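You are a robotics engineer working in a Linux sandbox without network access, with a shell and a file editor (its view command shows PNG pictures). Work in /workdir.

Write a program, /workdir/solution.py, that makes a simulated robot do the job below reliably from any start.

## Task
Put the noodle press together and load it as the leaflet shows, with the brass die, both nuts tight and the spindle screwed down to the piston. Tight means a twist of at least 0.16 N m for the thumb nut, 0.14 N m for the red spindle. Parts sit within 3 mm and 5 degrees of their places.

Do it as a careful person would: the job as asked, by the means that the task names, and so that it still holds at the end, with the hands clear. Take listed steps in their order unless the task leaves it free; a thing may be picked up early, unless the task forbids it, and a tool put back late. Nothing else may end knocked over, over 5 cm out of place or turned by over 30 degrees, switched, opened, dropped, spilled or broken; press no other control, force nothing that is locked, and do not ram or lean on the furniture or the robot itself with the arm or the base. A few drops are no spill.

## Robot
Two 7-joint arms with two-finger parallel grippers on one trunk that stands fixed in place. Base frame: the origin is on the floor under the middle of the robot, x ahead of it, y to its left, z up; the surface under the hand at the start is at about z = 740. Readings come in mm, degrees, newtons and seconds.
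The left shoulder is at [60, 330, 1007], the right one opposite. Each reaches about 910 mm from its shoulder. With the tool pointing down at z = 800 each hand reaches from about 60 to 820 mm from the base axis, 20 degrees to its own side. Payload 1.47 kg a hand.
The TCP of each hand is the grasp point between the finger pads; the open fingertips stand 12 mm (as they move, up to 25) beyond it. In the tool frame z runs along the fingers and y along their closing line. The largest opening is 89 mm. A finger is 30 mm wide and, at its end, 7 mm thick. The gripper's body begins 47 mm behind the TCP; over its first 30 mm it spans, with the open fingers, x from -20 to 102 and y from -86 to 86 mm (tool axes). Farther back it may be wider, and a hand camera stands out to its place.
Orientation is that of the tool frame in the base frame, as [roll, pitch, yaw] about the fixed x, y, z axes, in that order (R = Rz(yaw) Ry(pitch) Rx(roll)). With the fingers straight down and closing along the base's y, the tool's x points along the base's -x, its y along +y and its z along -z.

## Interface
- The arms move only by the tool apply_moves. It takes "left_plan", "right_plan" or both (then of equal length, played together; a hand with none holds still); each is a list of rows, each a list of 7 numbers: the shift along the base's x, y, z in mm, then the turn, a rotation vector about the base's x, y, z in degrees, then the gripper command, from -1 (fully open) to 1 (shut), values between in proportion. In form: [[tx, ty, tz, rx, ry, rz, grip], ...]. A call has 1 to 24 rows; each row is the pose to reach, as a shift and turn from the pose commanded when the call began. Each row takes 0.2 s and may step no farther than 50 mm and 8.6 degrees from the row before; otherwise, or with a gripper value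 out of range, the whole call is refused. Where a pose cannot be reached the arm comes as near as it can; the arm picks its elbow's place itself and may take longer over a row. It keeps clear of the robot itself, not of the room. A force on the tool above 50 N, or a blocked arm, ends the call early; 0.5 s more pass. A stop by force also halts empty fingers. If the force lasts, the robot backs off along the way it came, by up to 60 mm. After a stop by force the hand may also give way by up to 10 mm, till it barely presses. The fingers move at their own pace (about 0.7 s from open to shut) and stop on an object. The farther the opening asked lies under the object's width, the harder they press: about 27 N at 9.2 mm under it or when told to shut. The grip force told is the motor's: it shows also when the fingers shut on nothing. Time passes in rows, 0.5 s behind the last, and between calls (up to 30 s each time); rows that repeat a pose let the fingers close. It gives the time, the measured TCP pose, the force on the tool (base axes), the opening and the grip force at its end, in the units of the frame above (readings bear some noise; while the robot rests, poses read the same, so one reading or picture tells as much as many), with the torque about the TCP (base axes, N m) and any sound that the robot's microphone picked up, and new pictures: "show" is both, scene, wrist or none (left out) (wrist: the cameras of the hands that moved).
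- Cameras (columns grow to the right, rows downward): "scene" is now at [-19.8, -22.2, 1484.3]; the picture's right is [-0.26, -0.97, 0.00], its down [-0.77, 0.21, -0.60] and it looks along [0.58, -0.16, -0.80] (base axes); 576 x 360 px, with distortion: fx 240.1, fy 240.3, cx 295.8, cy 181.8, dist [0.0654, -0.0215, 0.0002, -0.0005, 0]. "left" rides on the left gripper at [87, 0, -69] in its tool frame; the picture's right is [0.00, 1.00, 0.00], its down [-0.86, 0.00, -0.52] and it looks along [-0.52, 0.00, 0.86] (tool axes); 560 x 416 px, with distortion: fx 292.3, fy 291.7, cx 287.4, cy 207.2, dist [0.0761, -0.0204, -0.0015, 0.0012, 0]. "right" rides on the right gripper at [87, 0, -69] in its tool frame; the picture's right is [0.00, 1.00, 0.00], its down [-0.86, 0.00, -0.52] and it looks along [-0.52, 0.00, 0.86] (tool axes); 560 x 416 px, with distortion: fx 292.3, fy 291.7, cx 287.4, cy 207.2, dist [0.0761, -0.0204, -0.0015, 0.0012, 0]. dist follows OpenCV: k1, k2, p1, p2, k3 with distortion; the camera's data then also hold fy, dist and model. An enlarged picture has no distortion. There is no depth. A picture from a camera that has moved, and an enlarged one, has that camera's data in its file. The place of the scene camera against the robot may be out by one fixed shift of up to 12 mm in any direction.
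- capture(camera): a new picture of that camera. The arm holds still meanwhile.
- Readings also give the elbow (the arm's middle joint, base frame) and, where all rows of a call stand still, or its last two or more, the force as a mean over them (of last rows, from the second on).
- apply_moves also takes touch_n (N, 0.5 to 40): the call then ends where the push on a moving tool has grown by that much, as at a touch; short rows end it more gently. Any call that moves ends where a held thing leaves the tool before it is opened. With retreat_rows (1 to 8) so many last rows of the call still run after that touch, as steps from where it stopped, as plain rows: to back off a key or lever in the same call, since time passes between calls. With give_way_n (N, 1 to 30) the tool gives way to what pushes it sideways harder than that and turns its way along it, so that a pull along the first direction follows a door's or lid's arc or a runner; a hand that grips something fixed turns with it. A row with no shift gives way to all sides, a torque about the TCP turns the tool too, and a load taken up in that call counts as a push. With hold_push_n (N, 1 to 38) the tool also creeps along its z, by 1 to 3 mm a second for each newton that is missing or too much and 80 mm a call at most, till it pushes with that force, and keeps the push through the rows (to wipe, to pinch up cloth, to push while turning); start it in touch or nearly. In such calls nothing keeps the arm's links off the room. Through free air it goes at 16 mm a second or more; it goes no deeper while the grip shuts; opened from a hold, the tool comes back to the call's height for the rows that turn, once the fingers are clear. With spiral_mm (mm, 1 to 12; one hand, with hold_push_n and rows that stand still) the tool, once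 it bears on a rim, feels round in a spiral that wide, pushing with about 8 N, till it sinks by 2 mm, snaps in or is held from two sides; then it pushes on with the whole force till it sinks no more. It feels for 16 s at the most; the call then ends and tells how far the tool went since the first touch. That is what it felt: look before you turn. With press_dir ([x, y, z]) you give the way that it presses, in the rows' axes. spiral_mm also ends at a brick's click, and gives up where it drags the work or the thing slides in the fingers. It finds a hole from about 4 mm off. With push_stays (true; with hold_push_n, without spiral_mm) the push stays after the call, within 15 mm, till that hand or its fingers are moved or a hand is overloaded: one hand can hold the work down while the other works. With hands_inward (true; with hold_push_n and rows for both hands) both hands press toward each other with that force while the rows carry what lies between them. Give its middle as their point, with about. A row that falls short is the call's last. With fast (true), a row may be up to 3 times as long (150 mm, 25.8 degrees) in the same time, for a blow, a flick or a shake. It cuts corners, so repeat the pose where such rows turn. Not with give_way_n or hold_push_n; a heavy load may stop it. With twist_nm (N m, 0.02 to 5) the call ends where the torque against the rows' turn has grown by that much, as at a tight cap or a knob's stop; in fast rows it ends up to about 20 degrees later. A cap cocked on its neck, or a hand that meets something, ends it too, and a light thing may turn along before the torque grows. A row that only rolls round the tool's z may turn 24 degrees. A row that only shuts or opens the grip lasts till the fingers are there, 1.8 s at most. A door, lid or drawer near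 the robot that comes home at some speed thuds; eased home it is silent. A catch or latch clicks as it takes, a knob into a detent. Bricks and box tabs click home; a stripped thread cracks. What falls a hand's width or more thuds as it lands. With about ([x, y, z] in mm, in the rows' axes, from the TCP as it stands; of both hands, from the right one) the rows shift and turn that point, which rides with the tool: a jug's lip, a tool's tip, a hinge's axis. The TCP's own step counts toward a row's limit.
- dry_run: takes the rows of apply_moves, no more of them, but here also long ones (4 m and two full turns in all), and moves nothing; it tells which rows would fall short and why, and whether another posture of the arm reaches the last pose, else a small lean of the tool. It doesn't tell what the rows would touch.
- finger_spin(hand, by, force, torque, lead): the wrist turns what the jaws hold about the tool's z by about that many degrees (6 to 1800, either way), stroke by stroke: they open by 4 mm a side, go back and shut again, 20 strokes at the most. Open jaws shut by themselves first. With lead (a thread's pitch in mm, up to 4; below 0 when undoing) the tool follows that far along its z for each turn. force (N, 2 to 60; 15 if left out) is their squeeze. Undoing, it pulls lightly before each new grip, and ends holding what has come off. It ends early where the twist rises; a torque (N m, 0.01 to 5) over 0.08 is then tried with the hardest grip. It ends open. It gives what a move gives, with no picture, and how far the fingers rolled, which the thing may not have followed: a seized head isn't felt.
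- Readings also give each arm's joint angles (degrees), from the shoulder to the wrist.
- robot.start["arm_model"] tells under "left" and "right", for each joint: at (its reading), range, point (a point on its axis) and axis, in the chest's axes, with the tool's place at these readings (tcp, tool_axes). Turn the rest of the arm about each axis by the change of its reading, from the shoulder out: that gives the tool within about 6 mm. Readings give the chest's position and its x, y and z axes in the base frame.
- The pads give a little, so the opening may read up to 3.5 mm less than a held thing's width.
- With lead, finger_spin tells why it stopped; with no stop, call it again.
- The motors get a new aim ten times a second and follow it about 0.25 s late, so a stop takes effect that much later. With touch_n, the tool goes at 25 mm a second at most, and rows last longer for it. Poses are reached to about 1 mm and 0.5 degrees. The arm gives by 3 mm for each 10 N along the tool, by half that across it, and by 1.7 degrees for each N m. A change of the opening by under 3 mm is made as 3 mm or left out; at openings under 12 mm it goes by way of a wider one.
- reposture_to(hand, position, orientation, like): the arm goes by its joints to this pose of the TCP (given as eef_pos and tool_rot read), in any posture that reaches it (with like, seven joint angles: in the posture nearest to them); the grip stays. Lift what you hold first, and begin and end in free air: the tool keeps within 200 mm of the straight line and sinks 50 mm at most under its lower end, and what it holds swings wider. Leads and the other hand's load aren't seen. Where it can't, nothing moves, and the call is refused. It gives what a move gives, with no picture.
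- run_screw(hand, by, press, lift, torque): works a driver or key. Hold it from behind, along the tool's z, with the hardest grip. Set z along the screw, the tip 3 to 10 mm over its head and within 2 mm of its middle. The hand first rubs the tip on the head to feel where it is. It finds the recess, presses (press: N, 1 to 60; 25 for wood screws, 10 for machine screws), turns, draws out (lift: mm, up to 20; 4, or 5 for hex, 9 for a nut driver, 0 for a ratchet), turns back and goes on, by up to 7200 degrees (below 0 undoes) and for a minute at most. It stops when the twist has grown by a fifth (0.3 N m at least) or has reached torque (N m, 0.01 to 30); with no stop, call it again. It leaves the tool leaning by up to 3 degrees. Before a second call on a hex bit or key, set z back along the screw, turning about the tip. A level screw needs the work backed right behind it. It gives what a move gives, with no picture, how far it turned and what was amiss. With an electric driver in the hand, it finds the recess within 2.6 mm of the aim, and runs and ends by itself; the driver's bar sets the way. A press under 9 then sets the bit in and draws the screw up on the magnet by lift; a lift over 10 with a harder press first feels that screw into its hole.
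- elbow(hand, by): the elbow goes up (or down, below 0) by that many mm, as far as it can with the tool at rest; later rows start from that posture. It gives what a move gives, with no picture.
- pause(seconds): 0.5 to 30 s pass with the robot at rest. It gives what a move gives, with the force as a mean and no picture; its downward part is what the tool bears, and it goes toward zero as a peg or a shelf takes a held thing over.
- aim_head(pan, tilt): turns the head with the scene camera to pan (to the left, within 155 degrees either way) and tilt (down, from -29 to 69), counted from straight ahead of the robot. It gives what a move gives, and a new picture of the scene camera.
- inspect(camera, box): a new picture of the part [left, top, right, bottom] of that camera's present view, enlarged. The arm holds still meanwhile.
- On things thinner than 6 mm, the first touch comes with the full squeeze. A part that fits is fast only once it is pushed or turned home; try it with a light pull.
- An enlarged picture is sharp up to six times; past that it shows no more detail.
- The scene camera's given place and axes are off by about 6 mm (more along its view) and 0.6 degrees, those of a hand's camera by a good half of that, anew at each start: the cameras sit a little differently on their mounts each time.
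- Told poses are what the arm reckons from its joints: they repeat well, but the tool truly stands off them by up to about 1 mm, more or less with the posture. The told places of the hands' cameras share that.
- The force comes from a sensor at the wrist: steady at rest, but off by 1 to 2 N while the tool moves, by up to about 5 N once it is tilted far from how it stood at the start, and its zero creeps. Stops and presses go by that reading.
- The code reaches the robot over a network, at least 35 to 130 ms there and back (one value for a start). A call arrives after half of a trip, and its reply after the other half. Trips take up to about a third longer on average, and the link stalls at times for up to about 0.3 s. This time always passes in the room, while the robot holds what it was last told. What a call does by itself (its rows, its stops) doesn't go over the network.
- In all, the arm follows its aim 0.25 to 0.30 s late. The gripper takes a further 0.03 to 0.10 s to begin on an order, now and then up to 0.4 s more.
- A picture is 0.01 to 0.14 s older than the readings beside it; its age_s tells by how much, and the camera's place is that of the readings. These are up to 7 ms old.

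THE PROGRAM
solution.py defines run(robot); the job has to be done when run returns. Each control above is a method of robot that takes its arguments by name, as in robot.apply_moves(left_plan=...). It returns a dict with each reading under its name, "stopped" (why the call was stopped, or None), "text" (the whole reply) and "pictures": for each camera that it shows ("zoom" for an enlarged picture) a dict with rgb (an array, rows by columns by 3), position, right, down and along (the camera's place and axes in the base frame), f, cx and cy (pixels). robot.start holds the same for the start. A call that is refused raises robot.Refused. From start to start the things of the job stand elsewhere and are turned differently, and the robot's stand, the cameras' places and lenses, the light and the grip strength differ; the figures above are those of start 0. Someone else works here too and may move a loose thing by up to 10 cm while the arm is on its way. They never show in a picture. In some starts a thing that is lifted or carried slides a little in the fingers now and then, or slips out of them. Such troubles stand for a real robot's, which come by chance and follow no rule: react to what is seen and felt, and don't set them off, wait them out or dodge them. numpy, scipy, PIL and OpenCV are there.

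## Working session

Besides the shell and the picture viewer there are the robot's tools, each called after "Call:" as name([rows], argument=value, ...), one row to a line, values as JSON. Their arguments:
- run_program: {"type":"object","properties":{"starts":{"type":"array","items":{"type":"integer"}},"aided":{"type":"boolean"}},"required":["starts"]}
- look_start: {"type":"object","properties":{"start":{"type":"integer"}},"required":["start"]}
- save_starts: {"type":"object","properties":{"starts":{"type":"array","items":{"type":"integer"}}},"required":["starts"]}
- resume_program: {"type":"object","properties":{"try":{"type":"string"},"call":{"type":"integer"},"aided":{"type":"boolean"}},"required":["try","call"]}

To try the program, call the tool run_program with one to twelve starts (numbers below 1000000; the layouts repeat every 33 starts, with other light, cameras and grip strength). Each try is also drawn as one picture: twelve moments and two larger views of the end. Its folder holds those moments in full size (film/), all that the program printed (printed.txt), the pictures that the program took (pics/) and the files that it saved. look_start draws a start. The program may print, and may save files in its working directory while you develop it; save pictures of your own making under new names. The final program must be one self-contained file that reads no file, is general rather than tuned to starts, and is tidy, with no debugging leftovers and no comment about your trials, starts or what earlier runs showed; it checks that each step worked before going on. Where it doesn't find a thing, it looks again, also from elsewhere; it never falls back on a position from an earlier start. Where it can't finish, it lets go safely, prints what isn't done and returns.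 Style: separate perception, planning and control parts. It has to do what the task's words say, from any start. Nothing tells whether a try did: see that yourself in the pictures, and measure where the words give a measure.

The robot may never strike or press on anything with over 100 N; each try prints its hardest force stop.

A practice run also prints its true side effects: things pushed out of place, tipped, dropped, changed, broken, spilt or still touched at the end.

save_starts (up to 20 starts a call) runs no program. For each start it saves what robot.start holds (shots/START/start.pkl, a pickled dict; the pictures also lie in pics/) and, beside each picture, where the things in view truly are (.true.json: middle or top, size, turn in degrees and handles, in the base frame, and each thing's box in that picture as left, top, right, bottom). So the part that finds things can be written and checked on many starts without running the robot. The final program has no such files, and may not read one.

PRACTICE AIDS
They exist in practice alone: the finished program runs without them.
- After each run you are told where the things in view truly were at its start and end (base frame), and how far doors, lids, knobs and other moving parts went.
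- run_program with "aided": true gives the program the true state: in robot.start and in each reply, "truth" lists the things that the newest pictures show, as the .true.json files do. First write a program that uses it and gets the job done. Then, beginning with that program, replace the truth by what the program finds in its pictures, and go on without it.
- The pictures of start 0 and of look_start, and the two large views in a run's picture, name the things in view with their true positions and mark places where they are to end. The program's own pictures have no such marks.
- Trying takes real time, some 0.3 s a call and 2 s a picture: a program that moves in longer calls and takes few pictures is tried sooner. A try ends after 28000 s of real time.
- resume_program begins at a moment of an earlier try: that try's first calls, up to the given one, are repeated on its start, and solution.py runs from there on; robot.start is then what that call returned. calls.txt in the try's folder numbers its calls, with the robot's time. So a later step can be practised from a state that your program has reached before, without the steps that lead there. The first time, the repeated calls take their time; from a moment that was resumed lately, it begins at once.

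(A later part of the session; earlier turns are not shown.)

```bash
cd /workdir; sed -n 1,420p src/2_perception.py
```

```text
# ======================================================================================
# Perception
# ======================================================================================

class View:
    """A picture without distortion, and the pose of its camera (x right, y down, z along the view)."""

    def __init__(self, rgb, camera, f, cx, cy):
        self.rgb, self.camera, self.f, self.centre = rgb, camera, f, np.array([cx, cy], float)
        self.tones = np.log(rgb.astype(np.float32) + 6.0)
        self._slopes = self._hues = None

    @classmethod
    def of(cls, picture):
        axes = Rotation.from_matrix(np.stack([picture[k] for k in ("right", "down", "along")], 1)).as_matrix()
        return cls(np.asarray(picture["rgb"]), pose(picture["position"], axes), picture["f"], picture["cx"], picture["cy"])

    @classmethod
    def joined(cls, tiles):
        """One view from enlarged tiles that were taken from the same place."""
        f = tiles[0].f
        corners = np.array([[-t.centre * f / t.f, (t.rgb.shape[1::-1] - t.centre) * f / t.f] for t in tiles])
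        centre, size = -corners[:, 0].min(0), np.ceil(corners[:, 1].max(0) - corners[:, 0].min(0)).astype(int)
        total, weight = np.zeros((size[1], size[0], 3), np.float32), np.zeros((size[1], size[0]), np.float32)
        for tile in tiles:
            scale = f / tile.f
            affine = np.hstack([np.eye(2) * scale, (centre - tile.centre * scale)[:, None]])
            inside = np.pad(np.ones(np.subtract(tile.rgb.shape[:2], 2), np.uint8), 1)
            share = cv2.warpAffine(np.minimum(cv2.distanceTransform(inside, cv2.DIST_L1, 3), 8), affine, tuple(size)) + 1e-6
            total += share[..., None] * cv2.warpAffine(tile.rgb, affine, tuple(size), borderMode=cv2.BORDER_REPLICATE)
            weight += share
        return cls((total / weight[..., None]).astype(np.uint8), tiles[0].camera, f, *centre)

    @property
    def eye(self):
        return self.camera[:3, 3]

    def pixels(self, seen):
        """Pixels of points given in the camera's frame."""
        return self.centre + self.f * seen[..., :2] / np.maximum(seen[..., 2:], 1.0)

    def project(self, points):
        return self.pixels(carry(inverse(self.camera), points))

    def holds(self, pixels, border=3.0):
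        return ((pixels > border) & (pixels < np.subtract(self.rgb.shape[1::-1], border + 1))).all(-1)

    def on_plane(self, pixels, height):
        rays = np.concatenate([(pixels - self.centre) / self.f, np.ones(pixels.shape[:-1] + (1,))], -1) @ self.camera[:3, :3].T
        return self.eye + rays * (height - self.eye[2]) / np.minimum(rays[..., 2:], -1e-3)

    def slopes(self):
        """Gradients of the tones along columns and rows, and the size that counts as a clear edge."""
        if self._slopes is None:
            smooth = cv2.GaussianBlur(self.tones, (0, 0), 1.0)
            du, dv = (cv2.Sobel(smooth, cv2.CV_32F, *order, ksize=3, scale=0.125) for order in ((1, 0), (0, 1)))
            grain = np.median(np.sqrt((du[::3, ::3] ** 2 + dv[::3, ::3] ** 2).sum(-1)))
            self._slopes = du, dv, 0.015 + 1.5 * grain
        return self._slopes

    def edge_field(self, blur):
        """The directions of the edges as doubled angles, spread over some pixels; a clear edge has a size near 1."""
        du, dv, clear = self.slopes()
        uu, vv, uv = ((a * b).sum(-1) for a, b in ((du, du), (dv, dv), (du, dv)))
        edges = cv2.GaussianBlur(np.dstack([uu - vv, 2 * uv]) / (uu + vv + (1.3 * clear) ** 2)[..., None], (0, 0), blur)
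        edges *= 0.8 * math.hypot(blur, 1.0)
        return (edges / np.maximum(np.linalg.norm(edges, axis=-1, keepdims=True), 1.0)).astype(np.float32)

    def hues(self):
        """Redness, blueness and brightness against those of the table's wood, which cancels the light's colour."""
        if self._hues is None:
            red, green, blue = cv2.split(cv2.GaussianBlur(self.tones, (0, 0), 1.0))
            hues = np.dstack([red - green, blue - green, (red + green + blue) / 3])
            some = hues[::4, ::4].reshape(-1, 3)
            wood = some[(np.abs(some[:, 0] - 0.42) < 0.2) & (np.abs(some[:, 1] + 0.5) < 0.22)]
            self._hues = hues - (np.median(wood, axis=0) if len(wood) > 50 else np.float32((0.42, -0.5, 4.3)))
        return self._hues


def sample(image, pixels):
    flat = pixels.reshape(len(pixels), -1, 2).astype(np.float32)
    values = cv2.remap(image, flat[..., 0], flat[..., 1], cv2.INTER_LINEAR, borderMode=cv2.BORDER_REPLICATE)
    return values.reshape(pixels.shape[:-1] + image.shape[2:])


def doubled(along):
    """What View.edge_field holds on edges that run in these directions."""
    return np.stack([along[..., 1] ** 2 - along[..., 0] ** 2, -2 * along[..., 0] * along[..., 1]], -1)


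def thinned(contour, count):
    """So many points of a contour, each standing for the same weight."""
    run = np.cumsum(contour[:, 6])
    return contour[np.searchsorted(run, (np.arange(count) + 0.5) * run[-1] / count)]


# --- fitting a model to the edges of pictures ----------------------------------------------

class EdgeSearch:
    """The edges of a picture that lie across the visible contour of a shape, within a reach in mm."""

    def __init__(self, view, shape, seen_pose, reach, hidden_by=None):
        self.view = view
        eye = inverse(seen_pose)[:3, 3]
        contour = shape.contour(eye)
        contour = contour[view.holds(view.pixels(carry(seen_pose, contour[:, :3])))]
        in_base = view.camera @ seen_pose

        def distance(points):
            own = shape.distance(points)
            return own if hidden_by is None else np.minimum(own, hidden_by(carry(in_base, points)) - 0.2)
        contour = contour[in_sight(contour[:, :3], eye, distance)] if len(contour) else contour
        self.points, self.weights = contour[:, :3], contour[:, 6]
        if len(contour):
            self._measure(contour, seen_pose, reach)

    def _measure(self, contour, seen_pose, reach):
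        view, seen = self.view, carry(seen_pose, self.points)
        self.start = view.pixels(seen)
        along = unit(view.pixels(carry(seen_pose, self.points + 0.1 * contour[:, 3:6])) - self.start)
        self.across = along[:, ::-1] * (1, -1)
        self.pixel = seen[:, 2] / view.f
        half = int(np.clip(reach / np.median(self.pixel), 7, 90))
        steps = np.arange(-half, half + 1.0)
        grid = (self.start[:, None, None] + steps[None, :, None, None] * self.across[:, None, None]
                + np.array([-2.0, 0.0, 2.0])[None, None, :, None] * along[:, None, None])
        du, dv, clear = view.slopes()
        du, dv = sample(du, grid).mean(2), sample(dv, grid).mean(2)
        cross, lengthwise = (np.linalg.norm(du * d[:, None, :1] + dv * d[:, None, 1:], axis=-1) for d in (self.across, along))
        before, here, after = cross[:, :-2], cross[:, 1:-1], cross[:, 2:]
        aligned = here ** 2 / (here ** 2 + 2 * lengthwise[:, 1:-1] ** 2 + 1e-12)
        strength = ((here >= before) & (here > after)) * aligned * here ** 2 / (here ** 2 + clear ** 2)
        fraction = np.clip(0.5 * (before - after) / np.minimum(before - 2 * here + after, -1e-9), -0.5, 0.5)
        strongest = np.argsort(-strength, axis=1)[:, :12]
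        self.strength = np.take_along_axis(strength, strongest, 1)
        self.offsets = np.take_along_axis((steps[1:-1] + fraction) * self.pixel[:, None], strongest, 1)

    def displacement(self, seen_pose):
        """How far each contour point has gone across its edge, in mm."""
        return ((self.view.pixels(carry(seen_pose, self.points)) - self.start) * self.across).sum(1) * self.pixel


class Evidence:
    """The edges near the contours of some shapes, and how those contours move with the numbers that are sought."""

    def __init__(self, sightings, poses_of, numbers, spread, reach):
        self.origin, self.spread = numbers, spread
        searches = [EdgeSearch(view, shape, seen, reach, hidden_by) for (view, shape, hidden_by), seen in zip(sightings, poses_of(numbers))]
        self.enough = sum(len(search.points) for search in searches) >= 12
        if self.enough:
            self.slope = np.stack([np.concatenate([search.displacement(seen) for search, seen in zip(searches, poses_of(numbers + nudge))
                                                   if len(search.points)]) for nudge in 0.05 * np.eye(len(numbers))], 1) / 0.05
            self.strength, self.offsets, self.pixel, self.weights = (
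                np.concatenate([getattr(search, name) for search in searches if len(search.points)]).astype(np.float32)
                for name in ("strength", "offsets", "pixel", "weights"))

    def _matches(self, trials, width):
        ways = self.offsets - ((trials - self.origin) @ self.slope.T).astype(np.float32)[..., None]
        squares = np.minimum((ways / np.maximum(np.float32(width), 0.7 * self.pixel)[:, None]) ** 2, 50)
        return ways, self.strength * np.exp(-0.5 * squares)

    def settle(self, trials, widths):
        """Lets rows of numbers slide to where the contours lie on edges, looking less and less far."""
        for width in np.repeat(widths, 4):
            ways, matches = self._matches(trials, width)
            total = matches.sum(-1) + 1e-9
            weighted = self.slope.T * (self.weights * total / (total + 0.3))[:, None] / (4 * max(width, 0.4) ** 2)
            pull = weighted @ ((matches * ways).sum(-1) / total)[..., None] - (trials / self.spread ** 2)[..., None]
            trials = trials + np.linalg.solve(weighted @ self.slope + np.diag(self.spread ** -2), pull)[..., 0]
        return trials

    def support(self, trials, width=0.45):
        """The share of the contours that lies on edges."""
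        return self._matches(trials, width)[1].max(-1) @ self.weights / self.weights.sum()


def fit_edges(sightings, poses_of, spread, reach=7.0, fine=0.3, starts=60):
    """Finds the numbers for which the models lie on the edges seen, and the share of their contours that then does.

    sightings: (view, shape, distance function of what may hide it); poses_of(numbers): each shape's pose in its
    camera's frame; spread: how far from zero each number is expected; reach: how far a contour may be off, in mm.
    """
    spread = np.asarray(spread, float)
    zero = np.zeros(len(spread))
    rough = Evidence(sightings, poses_of, zero, spread, reach)
    if not rough.enough:
        return zero, 0.0

    def doubt(numbers):
        return 0.004 * ((numbers / spread) ** 2).sum(-1)
    trials = np.random.default_rng(0).normal(size=(starts, len(spread))) * spread * np.linspace(0, 1.4, starts)[:, None]
    trials[::3] = rough.settle(trials[::3], (reach / 3, reach / 5))
    trials = rough.settle(trials, (reach / 8, reach / 14))
    merits, results = rough.support(trials, max(reach / 14, 0.45)) - doubt(trials), [(zero, 0.0)]
    least = merits.max() - 0.08
    while merits.max() > least and len(results) < 4:
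        numbers = trials[merits.argmax()]
        merits[np.abs((trials - numbers) @ rough.slope.T).mean(1) < reach / 14] = -1
        for widths in np.geomspace(max(reach / 8, fine), fine, 4).reshape(2, 2):
            near = Evidence(sightings, poses_of, numbers, spread, 3 * widths[0])
            numbers = near.settle(numbers[None], widths)[0] if near.enough else numbers
        results.append((numbers, float(near.support(numbers)) if near.enough else 0.0))
    return max(results, key=lambda result: result[1] - doubt(result[0]))


def fit_thing(views, thing, spread, hidden_by=None, axes=None, riders=(), **effort):
    """Refines a thing's pose; spread: expected shifts along and turns about the given axes (the base's by default).

    riders: things that sit on it and move with it.
    """
    axes = np.eye(3) if axes is None else axes
    spread = np.asarray(spread, float)
    free, centre = np.flatnonzero(spread), thing.centre
    pairs = list(itertools.product(views, [thing, *riders]))

    def motion_of(numbers):
        change = np.zeros(6)
        change[free] = numbers
        return shifted(turned_about(np.eye(4), centre, axes @ change[3:]), axes @ change[:3])

    def poses_of(numbers):
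        motion = motion_of(numbers)
        return [inverse(view.camera) @ motion @ each.frame for view, each in pairs]
    numbers, support = fit_edges([(view, each.shape, hidden_by and hidden_by(each)) for view, each in pairs],
                                 poses_of, spread[free], **effort)
    return Thing(thing.shape, motion_of(numbers) @ thing.frame, support)


def best_fit(views, shape, frames, *arguments, **effort):
    """The best of the fits that start from some frames; the lobes of the spindle's knob are tried in several turns."""
    rolls = (0, 15, 30, 45) if shape is SPINDLE else (0,)
    return max((fit_thing(views, Thing(shape, frame @ turn(Z * roll)), *arguments, **effort) for frame in frames for roll in rolls),
               key=lambda thing: thing.score)


def slid_guesses(view, held, tool, count):
    """The likeliest frames of a thing that may have slid far between the pads and swung about their closing line."""
    shape, axes = held.shape, tool[:3, :3]
    field = view.edge_field(1.4 * view.f / length(held.centre - view.eye))
    shifts = np.array([(x, 0, z) for x in np.arange(-30, 31, 2.5) for z in np.arange(-15, 56, 2.5)]) @ axes.T
    guesses = []
    for angle in range(-90, 91, 6):
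        frame = turned_about(held.frame, carry(tool, Z * 12.0), axes[:, 1] * angle)
        eye = carry(inverse(shifted(frame, 15 * axes[:, 2])), view.eye)
        contour = thinned(shape.contour(eye), 150)
        contour = contour[in_sight(contour[:, :3], eye, shape.distance)]
        pixels, ahead = (view.project(carry(frame, contour[:, :3] + way * contour[:, 3:6]) + shifts[:, None]) for way in (0, 0.5))
        scores = (dot(sample(field, pixels), doubled(unit(ahead - pixels))) * view.holds(pixels)).mean(1)
        guesses.append((scores.max(), shifted(frame, shifts[scores.argmax()])))
    return [frame for _, frame in sorted(guesses, key=lambda guess: -guess[0])[:count]]


def fit_held(view, held, tool, hidden_by):
    """Refines the pose of a thing between the pads; it stays near the one known unless another fits clearly better."""
    spread = (2.5, 1.5, 3, 4, 5, 4) if held.shape is SPINDLE else (2.5, 0.8, 3, 1.2, 4, 1.2)
    near, far = (best_fit([view], held.shape, frames, spread, hidden_by, tool[:3, :3], reach=9.0)
                 for frames in ([held.frame], slid_guesses(view, held, tool, 2)))
    return far if far.score > near.score + 0.1 else near


def calibrate(views, guesses, stand_spread, error_spread, hiders=None):
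    """The error of a camera's told pose, and the stand's pose, from views of the stand and guesses of its frame."""
    def error_of(numbers):
        return pose(numbers[3:6], rotation(numbers[6:]))

    def from_guess(guess):
        def frame_of(numbers):
            return shifted(guess @ turn(Z * numbers[2]), (numbers[0], numbers[1], 0))
        numbers, support = fit_edges([(view, STAND, hidden_by) for view, hidden_by in zip(views, hiders or [None] * len(views))],
                                     lambda n: [inverse(view.camera @ error_of(n)) @ frame_of(n) for view in views],
                                     (*stand_spread, *error_spread), 16.0, 0.25, 120)
        return error_of(numbers), Thing(STAND, frame_of(numbers), support)
    return max(map(from_guess, guesses), key=lambda result: result[1].score)


def hider(things, fingers=None):
    """For any thing, the distance function of all else that may stand before it."""
    def before(target):
        solids = [thing.distance for thing in things if thing is not target and thing.shape is not DISH
                  and length((thing.centre - target.centre)[:2]) < thing.shape.radius + target.shape.radius + 90]
        solids += [fingers] if fingers else []
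        return (lambda points: np.min([solid(points) for solid in solids], axis=0)) if solids else None
    return before


# --- searching the table ---------------------------------------------------------------------

# Middle and spread of each colour's hues.
COLOURS = {
    "teak": ((0.0, 0.0, 0.0), (0.09, 0.12, 0.7)),
    "grey": ((-0.35, 0.36, 0.07), (0.08, 0.10, 0.35)),
    "cream": ((-0.32, 0.31, 0.75), (0.09, 0.12, 0.40)),
    "paper": ((-0.32, 0.33, 0.9), (0.09, 0.12, 0.35)),
    "wood": ((0.08, -0.11, 0.15), (0.07, 0.09, 0.35)),
    "pine": ((-0.16, 0.02, 0.5), (0.07, 0.12, 0.40)),
    "brass": ((-0.03, -0.62, -0.2), (0.16, 0.28, 0.60)),
    "steel": ((-0.28, 0.30, 0.2), (0.11, 0.14, 0.55)),
    "black": ((-0.34, 0.42, -0.55), (0.11, 0.13, 0.30)),
    "red": ((0.82, 0.18, -0.55), (0.28, 0.22, 0.70)),
}


def likeness(hues, colour):
    middle, spread = np.float32(COLOURS[colour])
    return np.exp(-0.5 * (((hues - middle) / spread) ** 2).sum(-1))


def colour_match(view, thing):
    """How well the faces of a thing that are in sight show its colour, from 0 to 1."""
    spots = thing.shape.seen_from(carry(inverse(thing.frame), view.eye) - thing.shape.middle)[1]
    pixels = view.project(carry(thing.frame, spots))
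    pixels = pixels[view.holds(pixels)]
    return float(likeness(sample(view.hues(), pixels), thing.shape.colour).mean()) if len(pixels) else 0.0


class Scan:
    """Slides a shape over a rectangle of the table and scores its contour and colour at each place and turn."""

    PATCH = 240.0

    def __init__(self, view, shape, low, high):
        self.view, self.shape = view, shape
        self.cell = cell = float(np.clip(shape.radius / 22, 2.0, 10.0))
        span = np.subtract(high, low)
        self.patches = np.ceil(span / self.PATCH).astype(int)
        self.side = np.ceil(span / self.patches / cell).astype(int)
        self.margin = int(shape.radius / cell) + 3
        self.origin = np.subtract(low, self.margin * cell)
        pixel = length(np.append(np.add(low, high) / 2, TABLE_Z) - view.eye) / view.f
        blur = max(0.6 * cell / pixel, 0.5)
        self.field = np.dstack([view.edge_field(blur), cv2.GaussianBlur(likeness(view.hues(), shape.colour), (0, 0), blur)])
        self.levels = {}

    def _level(self, level):
        """Edge directions (as doubled angles) and colour on a level plane, cut into all windows of a patch's size."""
        if level not in self.levels:
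            view, cell = self.view, self.cell
            plane = np.array([[cell, 0, self.origin[0]], [0, cell, self.origin[1]], [0, 0, TABLE_Z + level * cell], [0, 0, 1]])
            lens = np.array([[view.f, 0, view.centre[0]], [0, view.f, view.centre[1]], [0, 0, 1]])
            size = self.patches * self.side + 2 * self.margin
            flat = cv2.warpPerspective(self.field, lens @ inverse(view.camera)[:3] @ plane, tuple(size),
                                       flags=cv2.INTER_LINEAR | cv2.WARP_INVERSE_MAP)
            self.levels[level] = sliding_window_view(np.ascontiguousarray(flat.transpose(2, 1, 0)), tuple(self.side), (1, 2))
        return self.levels[level]

    def _scores(self, frame, corner, centre):
        """The scores over the patch at a corner cell, for the shape at a frame over the patch's centre."""
        contour, spots = self.shape.seen_from(carry(inverse(frame), self.view.eye) - self.shape.middle)
        contour = thinned(contour, 48)
        points = carry(frame, np.vstack([contour[:, :3], spots]))
        along = unit(self.view.project(carry(frame, contour[:, :3] + contour[:, 3:6])) - self.view.project(points[:48]))
        weights = np.zeros((len(points), 3), np.float32)
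        weights[:48, :2] = doubled(along) / 48
        weights[48:, 2] = 0.6 / max(len(spots), 1)
        levels = np.round((points[:, 2] - TABLE_Z) / self.cell).astype(int)
        flat = self.view.on_plane(self.view.project(points), (TABLE_Z + levels * self.cell)[:, None])
        cells = np.clip(np.round((flat[:, :2] - centre) / self.cell).astype(int), -self.margin, self.margin) + corner
        scores = np.zeros(self.side, np.float32)
        for level in np.unique(levels):
            mine = levels == level
            scores += np.tensordot(weights[mine].T, self._level(level)[:, cells[mine, 0], cells[mine, 1]], 2)
        return scores

    def candidates(self, tilt, count, yaws=None, floor=TABLE_Z):
        """The best places and turns for the shape resting at a tilt."""
        shape = self.shape
        yaws = shape.yaws(tilt, math.degrees(1.7 * self.cell / shape.radius)) if yaws is None else yaws
        turns = list(itertools.product(yaws, (0, 20, 40) if shape is SPINDLE and tilt % 180 else (0,)))
        best = np.zeros(self.patches * self.side, np.float32)
        best_turn = np.zeros(best.shape, int)
        for index in itertools.product(*map(range, self.patches)):
            first = np.multiply(index, self.side)
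            area = tuple(slice(a, a + n) for a, n in zip(first, self.side))
            centre = self.origin + (first + self.margin + self.side / 2) * self.cell
            if carry(inverse(self.view.camera), np.append(centre, TABLE_Z))[2] > 20:
                scores = np.array([self._scores(shape.resting(tilt, yaw, centre, roll, floor), first + self.margin, centre)
                                   for yaw, roll in turns])
                best[area], best_turn[area] = scores.max(0), scores.argmax(0)
        found = []
        for _ in range(count):
            cell = np.array(np.unravel_index(best.argmax(), best.shape))
            place, (yaw, roll) = self.origin + (cell + self.margin) * self.cell, turns[best_turn[tuple(cell)]]
            found.append(Thing(shape, shape.resting(tilt, yaw, place, roll, floor), float(best.max())))
            cv2.circle(best, tuple(map(int, cell[::-1])), int(0.6 * shape.radius / self.cell), 0, -1)
        return found


def refine(view, guess, others, fingers=None, slack=0.7):
    """Fits a thing that rests on the table or leans on the board; slack is the doubt in the table's height."""
    shape, hidden_by = guess.shape, hider(others, fingers)
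    if shape is SPINDLE:
        return best_fit([view], shape, [guess.frame], (4, 4, slack + 0.5, 1.5, 1.5, 4), hidden_by)
    yaw = 4.0 if shape.period or 10 < lean(guess.frame) < 170 else 0.0
    flat = fit_thing([view], guess, (4, 4, slack, 0, 0, yaw), hidden_by)
    if shape is DOUGH or any(other.shape is BOARD and other.distance(guess.skin).min() < 3 for other in others):
        leaning = fit_thing([view], guess, (4, 4, 3, 6, 6, yaw), hidden_by)
        return leaning if leaning.score > flat.score + 0.05 else flat
    return flat


def least_outline(view, thing, hidden_by):
    """The share of a thing's contour that lies on edges, in the direction for which that share is least."""
    edges = EdgeSearch(view, thing.shape, inverse(view.camera) @ thing.frame, 2.0, hidden_by(thing))
    if len(edges.points) < 12:
        return 0.0
    matches = (edges.strength * np.exp(-0.5 * (edges.offsets / np.maximum(0.5, 0.7 * edges.pixel)[:, None]) ** 2)).max(1)
    weights = edges.weights * (circle(1.0, count=24) @ edges.across.T) ** 4
    return float((weights @ matches / (weights.sum(1) + 1.0)).min())


def is_mistaken(view, thing):
    """Whether colours show that a brass die is really the steel one, or that an upturned cross bar has its brass collar up."""
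    if thing.shape is BAR and lean(thing.frame) > 150:
        rings = np.array([patch(circle(10, (x, 0), 12), 0) for x in (0, -30, 30)])
        collar, *beside = np.median(sample(view.hues(), view.project(carry(thing.frame, rings)))[..., 1], axis=1)
        return np.mean(beside) - collar > 0.08
    return thing.shape is DIE and colour_match(view, Thing(STEEL_DIE, thing.frame)) > 0.2 + 2 * colour_match(view, thing)
```

```bash
cd /workdir; sed -n 420,530p src/2_perception.py; cat src/4_control.py
```

```text
class Sighting(Thing):
    """A thing that a search has found; rank orders rivals, and trust is low where it may be a chance likeness."""

    SURE, LIKELY, FAINT = 0.56, 0.46, 0.3

    def __init__(self, view, guess, others, fingers, slack):
        fitted = refine(view, guess, others, fingers, slack)
        super().__init__(fitted.shape, fitted.frame, fitted.score)
        self.colour = colour_match(view, self)
        self.rank = guess.score + self.score + 0.12 * (abs(lean(guess.frame) - self.shape.tilts[0]) < 1)
        self.trust = (self.score + least_outline(view, self, hider(others, fingers))) / 2

    def fits_into(self, scene):
        """Whether there is room for it; a trusted one may have nudged its neighbours or overhang the table."""
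        return (scene.on_table(self.centre[None]) and (self.trust >= self.SURE or scene.on_table(self.skin, -12.0))
                and not clashes(self, scene.things, 14.0 if self.trust >= self.LIKELY else 3.0))


def clashes(thing, others, overlap=3.0):
    """Whether a thing would take up the room of another."""
    return any(min(other.distance(thing.skin).min(), thing.distance(other.skin).min()) < -overlap
               or length(other.centre - thing.centre) < 15
               for other in others if BOARD not in (other.shape, thing.shape) or other.shape is thing.shape)


def around(point, reach):
    return np.subtract(point[:2], reach), np.add(point[:2], reach)


def search(view, shape, area, scene, tilts=None, count=3, fingers=None, slack=0.7, least=0.33, floor=TABLE_Z):
    """The things of a shape that a picture shows in a rectangle of the table, the likeliest first."""
    scan = Scan(view, shape, *area)
    guesses = [guess for tilt in tilts or shape.tilts[:1] for guess in scan.candidates(tilt, count, floor=floor) if guess.score > 0.45
               and all(in_sight(guess.centre[None], view.eye, screen.distance)[0] for screen in scene.of(LEAFLET))]
    sightings = [Sighting(view, guess, scene.things, fingers, slack) for guess in guesses]
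    return sorted((each for each in sightings if each.score > least and not is_mistaken(view, each) and each.fits_into(scene)),
                  key=lambda each: -each.rank - each.trust)


def find_room(view):
    """The table with its walls and the leaflet, in a wide picture of the head camera."""
    table = Scan(view, TABLE, (450, -480), (920, 240)).candidates(0, 1, np.arange(-27, 27.1, 1.5))[0]
    table = fit_thing([view], table, (15, 15, 4, 0, 0, 2), reach=30.0, fine=4.0)
    leaflets = Scan(view, LEAFLET, (520, -400), (1000, 800)).candidates(0, 3, np.arange(-40, 40.1, 3))
    leaflets = [each for each in leaflets if each.score > 0.85 and carry(inverse(table.frame), each.centre)[1] < 740]
    return table, [fit_thing([view], each, (15, 15, 4, 0, 0, 3), reach=30.0, fine=4.0) for each in leaflets[:1]]


ON_TABLE = [STAND, DISH, CRADLE, DIE, STEEL_DIE, BARREL, DOUGH, PISTON, BAR, NUT, NUT, SPINDLE, REST, BOARD]
WORK_AREA = (220.0, -700.0), (960.0, 720.0)


def find_missing(view, scene):
    """The things on the table that the scene doesn't hold yet; of two that claim one place, the surer gets it."""
    missing = collections.Counter(ON_TABLE) - collections.Counter(thing.shape for thing in scene.things)
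    claims = [thing for shape, count in missing.items()
              for thing in search(view, shape, WORK_AREA, scene, count=count + 2, slack=1)]
    found = []
    for thing in sorted(claims, key=lambda thing: -thing.rank):
        if missing[thing.shape] and thing.rank + thing.colour > 1.7 and thing.colour > 0.15 and not clashes(thing, found):
            missing[thing.shape] -= 1
            found.append(thing)
            trace("   found", thing.shape.name, thing.centre, round(lean(thing.frame)), thing.score, thing.rank, thing.colour)
    return found


DECKS = {STAND: 28.0, CRADLE: 16.0}  # the heights of broad tops on which a small fallen part may stay


def search_about(view, thing, scene, fingers, slack=0.7):
    """The likeliest sighting of a thing about where it is thought to rest, however it may lie; None if there is none."""
    floor = TABLE_Z if thing.lies_on_table else thing.skin[:, 2].min()
    found = search(view, thing.shape, around(thing.centre, 22), scene, thing.shape.tilts, 1, fingers, slack, floor=floor)
    return found[0] if found else None


def suspects(view, shape, area, scene, fingers):
    """Sightings in a rectangle, on the table or on what stands there, that deserve a closer look."""
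    found = search(view, shape, area, scene, shape.tilts, 3, fingers, 1.0, 0.25)
    for deck in scene.things:
        low, high = np.maximum(deck.skin.min(0)[:2], area[0]), np.minimum(deck.skin.max(0)[:2], area[1])
        if deck.shape in DECKS and shape.radius < 60 and (high - low).min() > 20:
            floor = deck.frame[2, 3] + DECKS[deck.shape]
            found += [each for each in search(view, shape, (low, high), scene, shape.tilts, 2, fingers, 1.0, floor=floor)
                      if deck.distance(np.append(each.centre[:2], floor)) < 4]
    distinct = []
    for each in sorted(found, key=lambda each: -each.rank - each.trust):
        if all(length(other.centre - each.centre) > 20 for other in distinct):
            distinct.append(each)
    return distinct


def spot(view, shape, area, scene, enlarge, fingers):
    """The most trusted sighting of a shape in a rectangle, or None; enlarge takes a closer picture of some points."""
    best = None
    for suspect in suspects(view, shape, area, scene, fingers)[:3]:
        if best is None or best.trust < Sighting.SURE:
            close = enlarge(suspect.skin, 25)
            seen = search_about(close, suspect, scene, fingers, 1.5)
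            trace("   suspect", suspect.centre, suspect.trust, suspect.rank, seen and (round(lean(seen.frame)), round(seen.trust, 2), round(seen.rank, 2), round(seen.colour, 2)))
            show(close, [seen] if seen else [], "suspect")
            best = most_trusted(best, seen)
    return best


def most_trusted(*sightings):
    return max(filter(None, sightings), key=lambda each: each.trust, default=None)


# ======================================================================================
# Control
# ======================================================================================

ROWS_PER_CALL, LONGEST_ROW = 24, (49.0, 8.5)
GIVE = np.array([0.15, 0.15, 0.3])  # mm that the tool gives for each newton, in its own axes
TWIST_GIVE = 1.7  # degrees for each N m
DOUGH_SQUEEZE = 4.5  # mm under its width: enough to carry it, far from denting it


class Rig:
    """The robot with its latest readings."""

    def __init__(self, robot):
        self.robot, self.readings = robot, robot.start
        self.hands = {side: Hand(self, side) for side in SIDES}
        self.head, self.head_error = None, np.eye(4)

    def call(self, name, **arguments):
        try:
            reply = getattr(self.robot, name)(**arguments)
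        except self.robot.Refused as refusal:
            raise Trouble(f"{name} was refused: {refusal}") from None
        if "left_eef_pos" in reply:
            self.readings = reply
        return reply

    def picture(self, camera, box, error):
        view = View.of(self.call("inspect", camera=camera, box=[int(round(edge)) for edge in box])["pictures"]["zoom"])
        view.camera = view.camera @ error
        return view

    def size_of(self, camera):
        return np.array(np.shape(self.robot.start["pictures"][camera]["rgb"])[1::-1], float)

    def enlarged(self, camera, frame, error, points=None, margin=0.0):
        """A picture of a camera that stands at a frame, enlarged to some points and a margin in mm around them."""
        lens, size = self.robot.start["pictures"][camera], self.size_of(camera)
        if points is None:
            return self.picture(camera, (0, 0, *size), error)
        seen = carry(inverse(frame), points)
        depths = np.maximum(seen[:, 2:], 30.0)
        pixels = np.clip((lens["cx"], lens["cy"]) + lens["f"] * seen[:, :2] / depths, 0, size)
        span = np.ptp(pixels, axis=0) + 2 * (margin + 3) * lens["f"] / depths.min()
        half = size * np.clip((span / size).max(), 1 / 6, 1) / 2
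        middle = np.clip((pixels.min(0) + pixels.max(0)) / 2, half, size - half)
        return self.picture(camera, np.append(middle - half, middle + half), error)

    def head_picture(self, points=None, margin=0.0):
        return self.enlarged("scene", self.head.camera @ self.head_error, self.head_error, points, margin)

    def aim_head(self, pan=0, tilt=52):
        self.head = View.of(self.call("aim_head", pan=pan, tilt=tilt)["pictures"]["scene"])

    def head_close(self):
        """One sharp picture of the work area, joined from enlarged tiles."""
        (near, right), (far, left) = WORK_AREA
        corners = self.head.project([(near, left, TABLE_Z), (near, right, TABLE_Z), (far + 20, 0, TABLE_Z + 90), (near, 0, TABLE_Z)])
        columns, rows = self.size_of("scene")
        first, last, top, bottom = max(corners[0, 0], 0), min(corners[1, 0], columns), corners[2, 1], corners[3, 1]
        width = max((last - first + 12) / 3, (bottom - top + 6) / 2 * columns / rows)
        height = width * rows / columns
        return View.joined([self.picture("scene", (column, row, column + width, row + height), self.head_error)
                            for row in (top, bottom - height) for column in np.linspace(first, last - width, 3)])


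class Hand:
    """One arm with its gripper and camera; load is what it holds, as a Thing in the tool frame."""

    def __init__(self, rig, side):
        self.rig, self.side = rig, side
        self.asked, self.load, self.free = FULL_OPENING, None, None
        self.camera_error = np.eye(4)

    def _reading(self, name):
        return np.array(self.rig.readings[f"{self.side}_{name}"], float)

    @property
    def tool(self):
        return pose(self._reading("eef_pos"), Rotation.from_euler("xyz", self._reading("tool_rot"), degrees=True).as_matrix())

    @property
    def opening(self):
        return float(self._reading("grip_width"))

    @property
    def joints(self):
        return self._reading("joint angles")

    @property
    def fingers(self):
        return fingers_at(self.tool, self.opening)

    @property
    def balls(self):
        return arm_balls(self.side, self.tool, self.opening, self.load)

    @property
    def held(self):
        """The load where it is now."""
        return Thing(self.load.shape, self.tool @ self.load.frame)

    def picture(self, points=None, margin=0.0):
        return self.rig.enlarged(self.side, self.tool @ CAMERA_AT @ self.camera_error, self.camera_error, points, margin)

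    # --- motions ---

    def play(self, rows, **guards):
        """Plays rows of shift, turn and opening; tells whether a guard has ended them."""
        plan = [[*map(float, row[:6]), float(np.clip(1 - 2 * row[6] / FULL_OPENING, -1, 1))] for row in rows]
        stop = self.rig.call("apply_moves", **{f"{self.side}_plan": plan}, **guards)["stopped"]
        if stop and "left the tool" in stop and self.load is not None:
            raise Trouble(f"the {self.load.shape.name} slipped in the {self.side} hand")
        if stop and not ("asked" in stop or "left the tool" in stop or "spiral_mm" in guards):
            raise Trouble(f"the {self.side} arm stopped: {stop}")
        return bool(stop)

    def follow(self, tools, rest=0, **guards):
        """Goes through tool poses, one per row, and rests at the last."""
        origin = self.tool
        tools = [each for leg in zip([origin, *tools], tools) for each in stepped(*leg, *LONGEST_ROW)] + [tools[-1]] * rest
        for first in range(0, len(tools), ROWS_PER_CALL):
            part = tools[first:first + ROWS_PER_CALL]
            rows = [[*(tool[:3, 3] - origin[:3, 3]), *rotation_vector(tool[:3, :3] @ origin[:3, :3].T), self.asked] for tool in part]
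            if self.play(rows, **guards):
                return True
            origin = part[-1]
        return False

    def straight(self, tool, step=20.0, rest=0, **guards):
        """Goes straight to a pose nearby."""
        return self.follow(stepped(self.tool, tool, step, 4.0), rest, **guards)

    def travel(self, route):
        """Follows a planned route to its end; where the wrist swings far, it goes in stages, so that the arm keeps its posture."""
        tools = poses_along(self.side, route, 42.0 if self.load is None else 32.0, 7.5, eased=True)
        twists = Postures(self.side, tools).joints[:, 4]
        stages = np.abs(np.diff(twists, prepend=twists[0])).cumsum() // 45
        way_back = [self.tool]
        for stage in np.unique(stages):
            end = tools[stages == stage][-1]
            posture = Postures(self.side, end)
            self.follow(tools[stages == stage], rest=1)
            way_back[:0] = tools[stages == stage][::-1]
            if self.misses(end, 6.0, 3.0) or np.abs(self.joints - posture.readings).max() > 18:
                self.reposture(end)
                if self.misses(end, 6.0, 3.0) or length(self._reading("elbow") - posture.elbow) > 90:
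                    self.straight(way_back[1])
                    self.follow(way_back[1:], rest=1)
                    raise Trouble(f"the {self.side} arm doesn't get to its aim in a good posture")

    def misses(self, tool, shift, angle):
        miss = inverse(tool) @ self.tool
        return length(miss[:3, 3]) > shift or length(rotation_vector(miss[:3, :3])) > angle

    def reposture(self, tool):
        """Brings the arm into the posture that the plans count on; if it finds no way there, the elbow is raised first."""
        posture = Postures(self.side, tool)
        aim = {"hand": self.side, "position": tool[:3, 3].tolist(), "like": posture.readings.tolist(),
               "orientation": Rotation.from_matrix(tool[:3, :3]).as_euler("xyz", degrees=True).tolist()}
        with contextlib.suppress(Trouble):
            try:
                self.rig.call("reposture_to", **aim)
            except Trouble:
                trace("reposture refused")
                self.rig.call("elbow", hand=self.side, by=float(np.clip(posture.elbow[2] - self._reading("elbow")[2], 20, 200)))
                self.rig.call("reposture_to", **aim)

    def set_opening(self, opening):
        self.asked = opening
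        self.play([[0, 0, 0, 0, 0, 0, opening]] * 2)

    def rest(self):
        self.set_opening(self.asked)

    def is_holding(self):
        forces = []
        for _ in range(4):
            self.rest()
            forces.append(self._reading("gripper_force"))
        return self.opening > 3.5 and np.mean(forces) > 0.7

    def close_on(self, shape, tool, width):
        """Comes along the tool's axis to a pose and grips a thing of some width there."""
        self.straight(backed(tool, HOVER - 15))
        if self.straight(tool, 5, touch_n=5.0) and self.misses(tool, 3, 3):
            self.straight(backed(tool, HOVER))
            raise Trouble(f"the fingers met something on their way to the {shape.name}")
        self.straight(tool)
        self.tare()
        self.set_opening(width - DOUGH_SQUEEZE if shape is DOUGH else 0.0)
        trace("closed", shape.name, self.opening, self._reading("gripper_force"), "push", self.push)
        if abs(self.opening - width) > (8.0 if shape is DOUGH else 6.0):
            self.set_opening(roomy_opening(width))
            self.straight(backed(tool, HOVER))
            raise Trouble(f"the fingers didn't close on the {shape.name}")

    def let_go(self):
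        """Opens the fingers, if they grip, and draws back along the tool's axis."""
        soft, self.load = self.load is not None and self.load.shape is DOUGH, None
        if self.asked < self.opening - 1 or soft:
            self.set_opening(roomy_opening(self.opening + 6 * soft))
        self.straight(backed(self.tool, HOVER), 15, rest=1)

    # --- feeling ---

    def tare(self):
        """Takes the present force and torque as those of a free tool."""
        self.rest()
        self.free = np.array([self._reading("ft_force"), self._reading("torque")]) @ self.tool[:3, :3]

    @property
    def push(self):
        return self._reading("ft_force") - self.tool[:3, :3] @ self.free[0]

    @property
    def twist(self):
        return self._reading("torque") - self.tool[:3, :3] @ self.free[1]

    def give_way(self, down_force, sideways=1.0):
        """Shifts and turns the tool so that it presses down with a force, and is relieved of what pushes it aside."""
        axes = self.tool[:3, :3]
        shift = axes @ (GIVE * (axes.T @ (self.push * (sideways, sideways, 1) - down_force * Z)))
        self.play([[*shift, 0, 0, sideways * TWIST_GIVE * self.twist[2], self.asked]] * 2)

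    def feel_down(self, seat_height, narrows=()):
        """Sinks until the load touches something; it goes slowly at the narrows, given as heights above the seat."""
        here, heights = self.tool, [self.tool[2, 3] - seat_height]
        while heights[-1] > -3.0:
            heights.append(heights[-1] - (1.5 if any(-3 < heights[-1] - narrow < 8 for narrow in (0, *narrows)) else 4.5))
        return self.follow([shifted(here, Z * (height - heights[0])) for height in heights[1:] or heights], touch_n=3.0)

    def ease_down(self, seat_height, hardest):
        """Presses the load on while giving way to the side; tells whether it has come loose or home."""
        heights = [self.tool[2, 3]]
        while len(heights) < 25:
            wanted = min(max(self.push[2], 0) + 6.0, hardest(heights[-1] - seat_height))
            self.give_way(wanted, 1.6)
            heights.append(self.tool[2, 3])
            trace("   ease", round(heights[-1] - seat_height, 1), self.push, self.twist)
            if heights[-1] < seat_height + 0.6 or (heights[0] - heights[-1] > 2 and self.push[2] < 2):
                return True
            if len(heights) > 4 and heights[-4] - heights[-1] < 0.25 and self.push[2] > wanted - 2.5:
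                break
        return False

    def spiral_in(self):
        """Feels round for the hole under the load."""
        start = self.tool[2, 3]
        self.play([[0, 0, 0, 0, 0, 0, self.asked]] * 2, hold_push_n=9.0, press_dir=[0, 0, -1], spiral_mm=3.5)
        trace("   spiral", self.tool[2, 3] - start)
        self.give_way(0.5)

    def lower(self, seat_height, narrows, snug=0.0):
        """Lowers the load until it bears on its seat or sticks; snug is the last stretch over which it needs a firm push."""
        gentle = 2.0 if self.load.shape is DOUGH else 10.0
        for _ in range(8):
            self.feel_down(seat_height, narrows)
            left = self.tool[2, 3] - seat_height
            trace("lower left", round(left, 2))
            if left <= 0.8:
                return
            loose = self.ease_down(seat_height, lambda height: 36.0 if height < snug else gentle)
            self.give_way(0.5)
            if not loose or self.tool[2, 3] < seat_height + 1.5:
                return

    def dip(self, depth):
        """Sinks by a depth while giving way to the side; tells whether the load then hangs free."""
        bottom = shifted(self.tool, Z * -depth)
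        self.straight(bottom, 1.5, touch_n=3.0)
        self.rest()
        for _ in range(7):
            trace("   dip", self.tool[2, 3] - bottom[2, 3], self.push, self.twist)
            if self.tool[2, 3] < bottom[2, 3] + 1.5:
                return self.push[2] < (1.0 if length(self.twist[:2]) > 0.08 else 3.0)
            self.give_way(min(max(self.push[2], 0) + 6.0, 10.0), 1.6)
        return False

    def draw_out(self, height):
        """Sets a load that has caught level again and lifts the tool to a height; tells whether the load has come free."""
        for _ in range(5):
            self.give_way(0.0)
            held = self.held
            if 1.5 < lean(held.frame) < 12:
                level = turned_about(self.tool, held.centre, swing(held.frame[:3, 2], Z))
                sinking = (held.skin - carry(level, self.load.skin))[:, 2].max()
                self.straight(shifted(level, Z * sinking), 2, touch_n=12.0)
            if not self.straight(shifted(self.tool, Z * max(height - self.tool[2, 3], 0)), 5, touch_n=12.0):
                return True
        return False

    def drag(self, tool, shift, push):
        """Sets the shut fingertips on a thing, and draws it along the table under a push."""
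        self.set_opening(0.0)
        self.straight(shifted(tool, Z * 10))
        self.feel_down(tool[2, 3] - 4, (4,))
        trace("drag from", self.tool[:3, 3], "planned", tool[:3, 3], self._reading("ft_force"), self.tool[:3, 2])
        end = self.tool[:3, 3] + shift
        for _ in range(3):
            left = (end - self.tool[:3, 3]) * (1, 1, 0)
            if length(left) > 4:
                self.straight(shifted(self.tool, left), 6, rest=2, hold_push_n=push, press_dir=[0, 0, -1])
                trace("drag to", self.tool[:3, 3], self._reading("ft_force"))
        show(self.picture(), [], "dragged")
        self.straight(shifted(self.tool, Z * LIFT), 10, rest=1)
        self.set_opening(roomy_opening(0))

    # --- screwing ---

    def twist_about(self, centre):
        """The torque with which the load resists a clockwise turn about an upright axis."""
        return self.twist[2] + np.cross(self.tool[:3, 3] - centre, self.push)[2] / 1000

    def turn_down(self, centre, angle, pitch, **guards):
        """Turns clockwise about an upright axis and follows a thread; gives the angle turned."""
        start = self.tool
        self.follow([shifted(turned_about(start, centre, Z * -part), Z * -pitch * part / 360)
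                     for part in np.linspace(0, angle, 1 + math.ceil(angle / 8))[1:]], rest=0 if guards else 1, **guards)
        return (-rotation_vector(self.tool[:3, :3] @ start[:3, :3].T)[2] + 90) % 360 - 90

    def start_thread(self, centre, angle, thread):
        """Gives a load that sits on its thread a first turn under a light push, and tries with a light pull that it has caught."""
        for part in np.diff(np.linspace(0, angle, 1 + math.ceil(angle / 45))):
            self.give_way(4.0)
            self.turn_down(centre, part, thread.pitch, twist_nm=thread.torque)
            trace("   first turn", round(part), self.tool[2, 3], self.push, self.twist_about(centre))
        self.give_way(0.0)
        start = self.tool[2, 3]
        for _ in range(12):
            self.straight(shifted(self.tool, Z * 1.7), rest=1)
            trace("   pull", self.tool[2, 3], self.push)
            if self.push[2] < -3.0 or self.tool[2, 3] > start + 5:
                break
        if self.push[2] >= -3.0:
            raise Trouble(f"the {self.load.shape.name} doesn't catch its thread")
        self.give_way(0.0)

    def stroke(self, centre, angle, thread, creeps=0):
        """One stroke on a thread, until it is tight or the fingers slip; gives the angle turned and the highest torque.

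        It creeps from degree to degree where the torque rises, and for so many steps at its beginning.
        """
        turned = torque = peak = 0.0
        while turned < angle + (12 if torque > 0.3 * thread.torque else -4):
            if creeps > 0 or torque > 0.25 * thread.torque:
                creep = 2.0 if torque < 0.65 * thread.torque else 1.0
                self.turn_down(centre, creep, thread.pitch)
                turned, creeps = turned + creep, creeps - 1
            else:
                turned += max(self.turn_down(centre, angle - turned, thread.pitch, twist_nm=0.6 * thread.torque), 1.0)
                self.rest()
                creeps = 1
            torque = self.twist_about(centre)
            peak = max(peak, torque)
            trace("   stroke" if creeps == 1 else "   creep", round(turned), "z", self.tool[2, 3], self.push, "twist", torque)
            if peak >= thread.torque or peak > max(thread.enough, torque / 0.7):
                break
        return turned, peak

    def screw(self, thing, seat_height, angle, thread):
        """Screws a gripped thing down stroke by stroke, to about a height, until it is tight; gives the torque reached.

        Where the fingers slip before the thread's full torque, it takes three strokes in a row that reach enough.
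        """
        start, centre, sunk, peaks = self.tool, thing.centre, 0.0, []
        wide, travel = roomy_opening(self.opening), thing.frame[2, 3] - seat_height
        while sunk < travel + 4.0:
            before = self.tool
            self.give_way(1.5)
            start = shifted(start, (self.tool - before)[:3, 3] * (1, 1, 0))
            turned, peak = self.stroke(centre, angle, thread, 4 if peaks else 0)
            peaks = peaks + [peak] if peak > thread.enough else []
            sunk += thread.pitch * turned / 360
            thing.frame[2, 3] = seat_height + max(travel - sunk, 0)
            lever = np.eye(3) - rotation(Z * -turned)
            centre += lever.T @ self.push * GIVE[0] / (lever[0] @ lever[0] + 0.5)
            self.give_way(0.0)
            self.set_opening(wide)
            if peak >= thread.torque or len(peaks) == 3:
                return max(peaks)
            grip = shifted(start, Z * -min(sunk, travel))
            self.follow([turned_about(grip, centre, Z * -part) for part in np.linspace(turned, 0, 1 + math.ceil(turned / 8))[1:]], rest=1)
            self.tare()
            self.set_opening(0.0)
        raise Trouble(f"the {thing.shape.name} turns without coming tight")
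```

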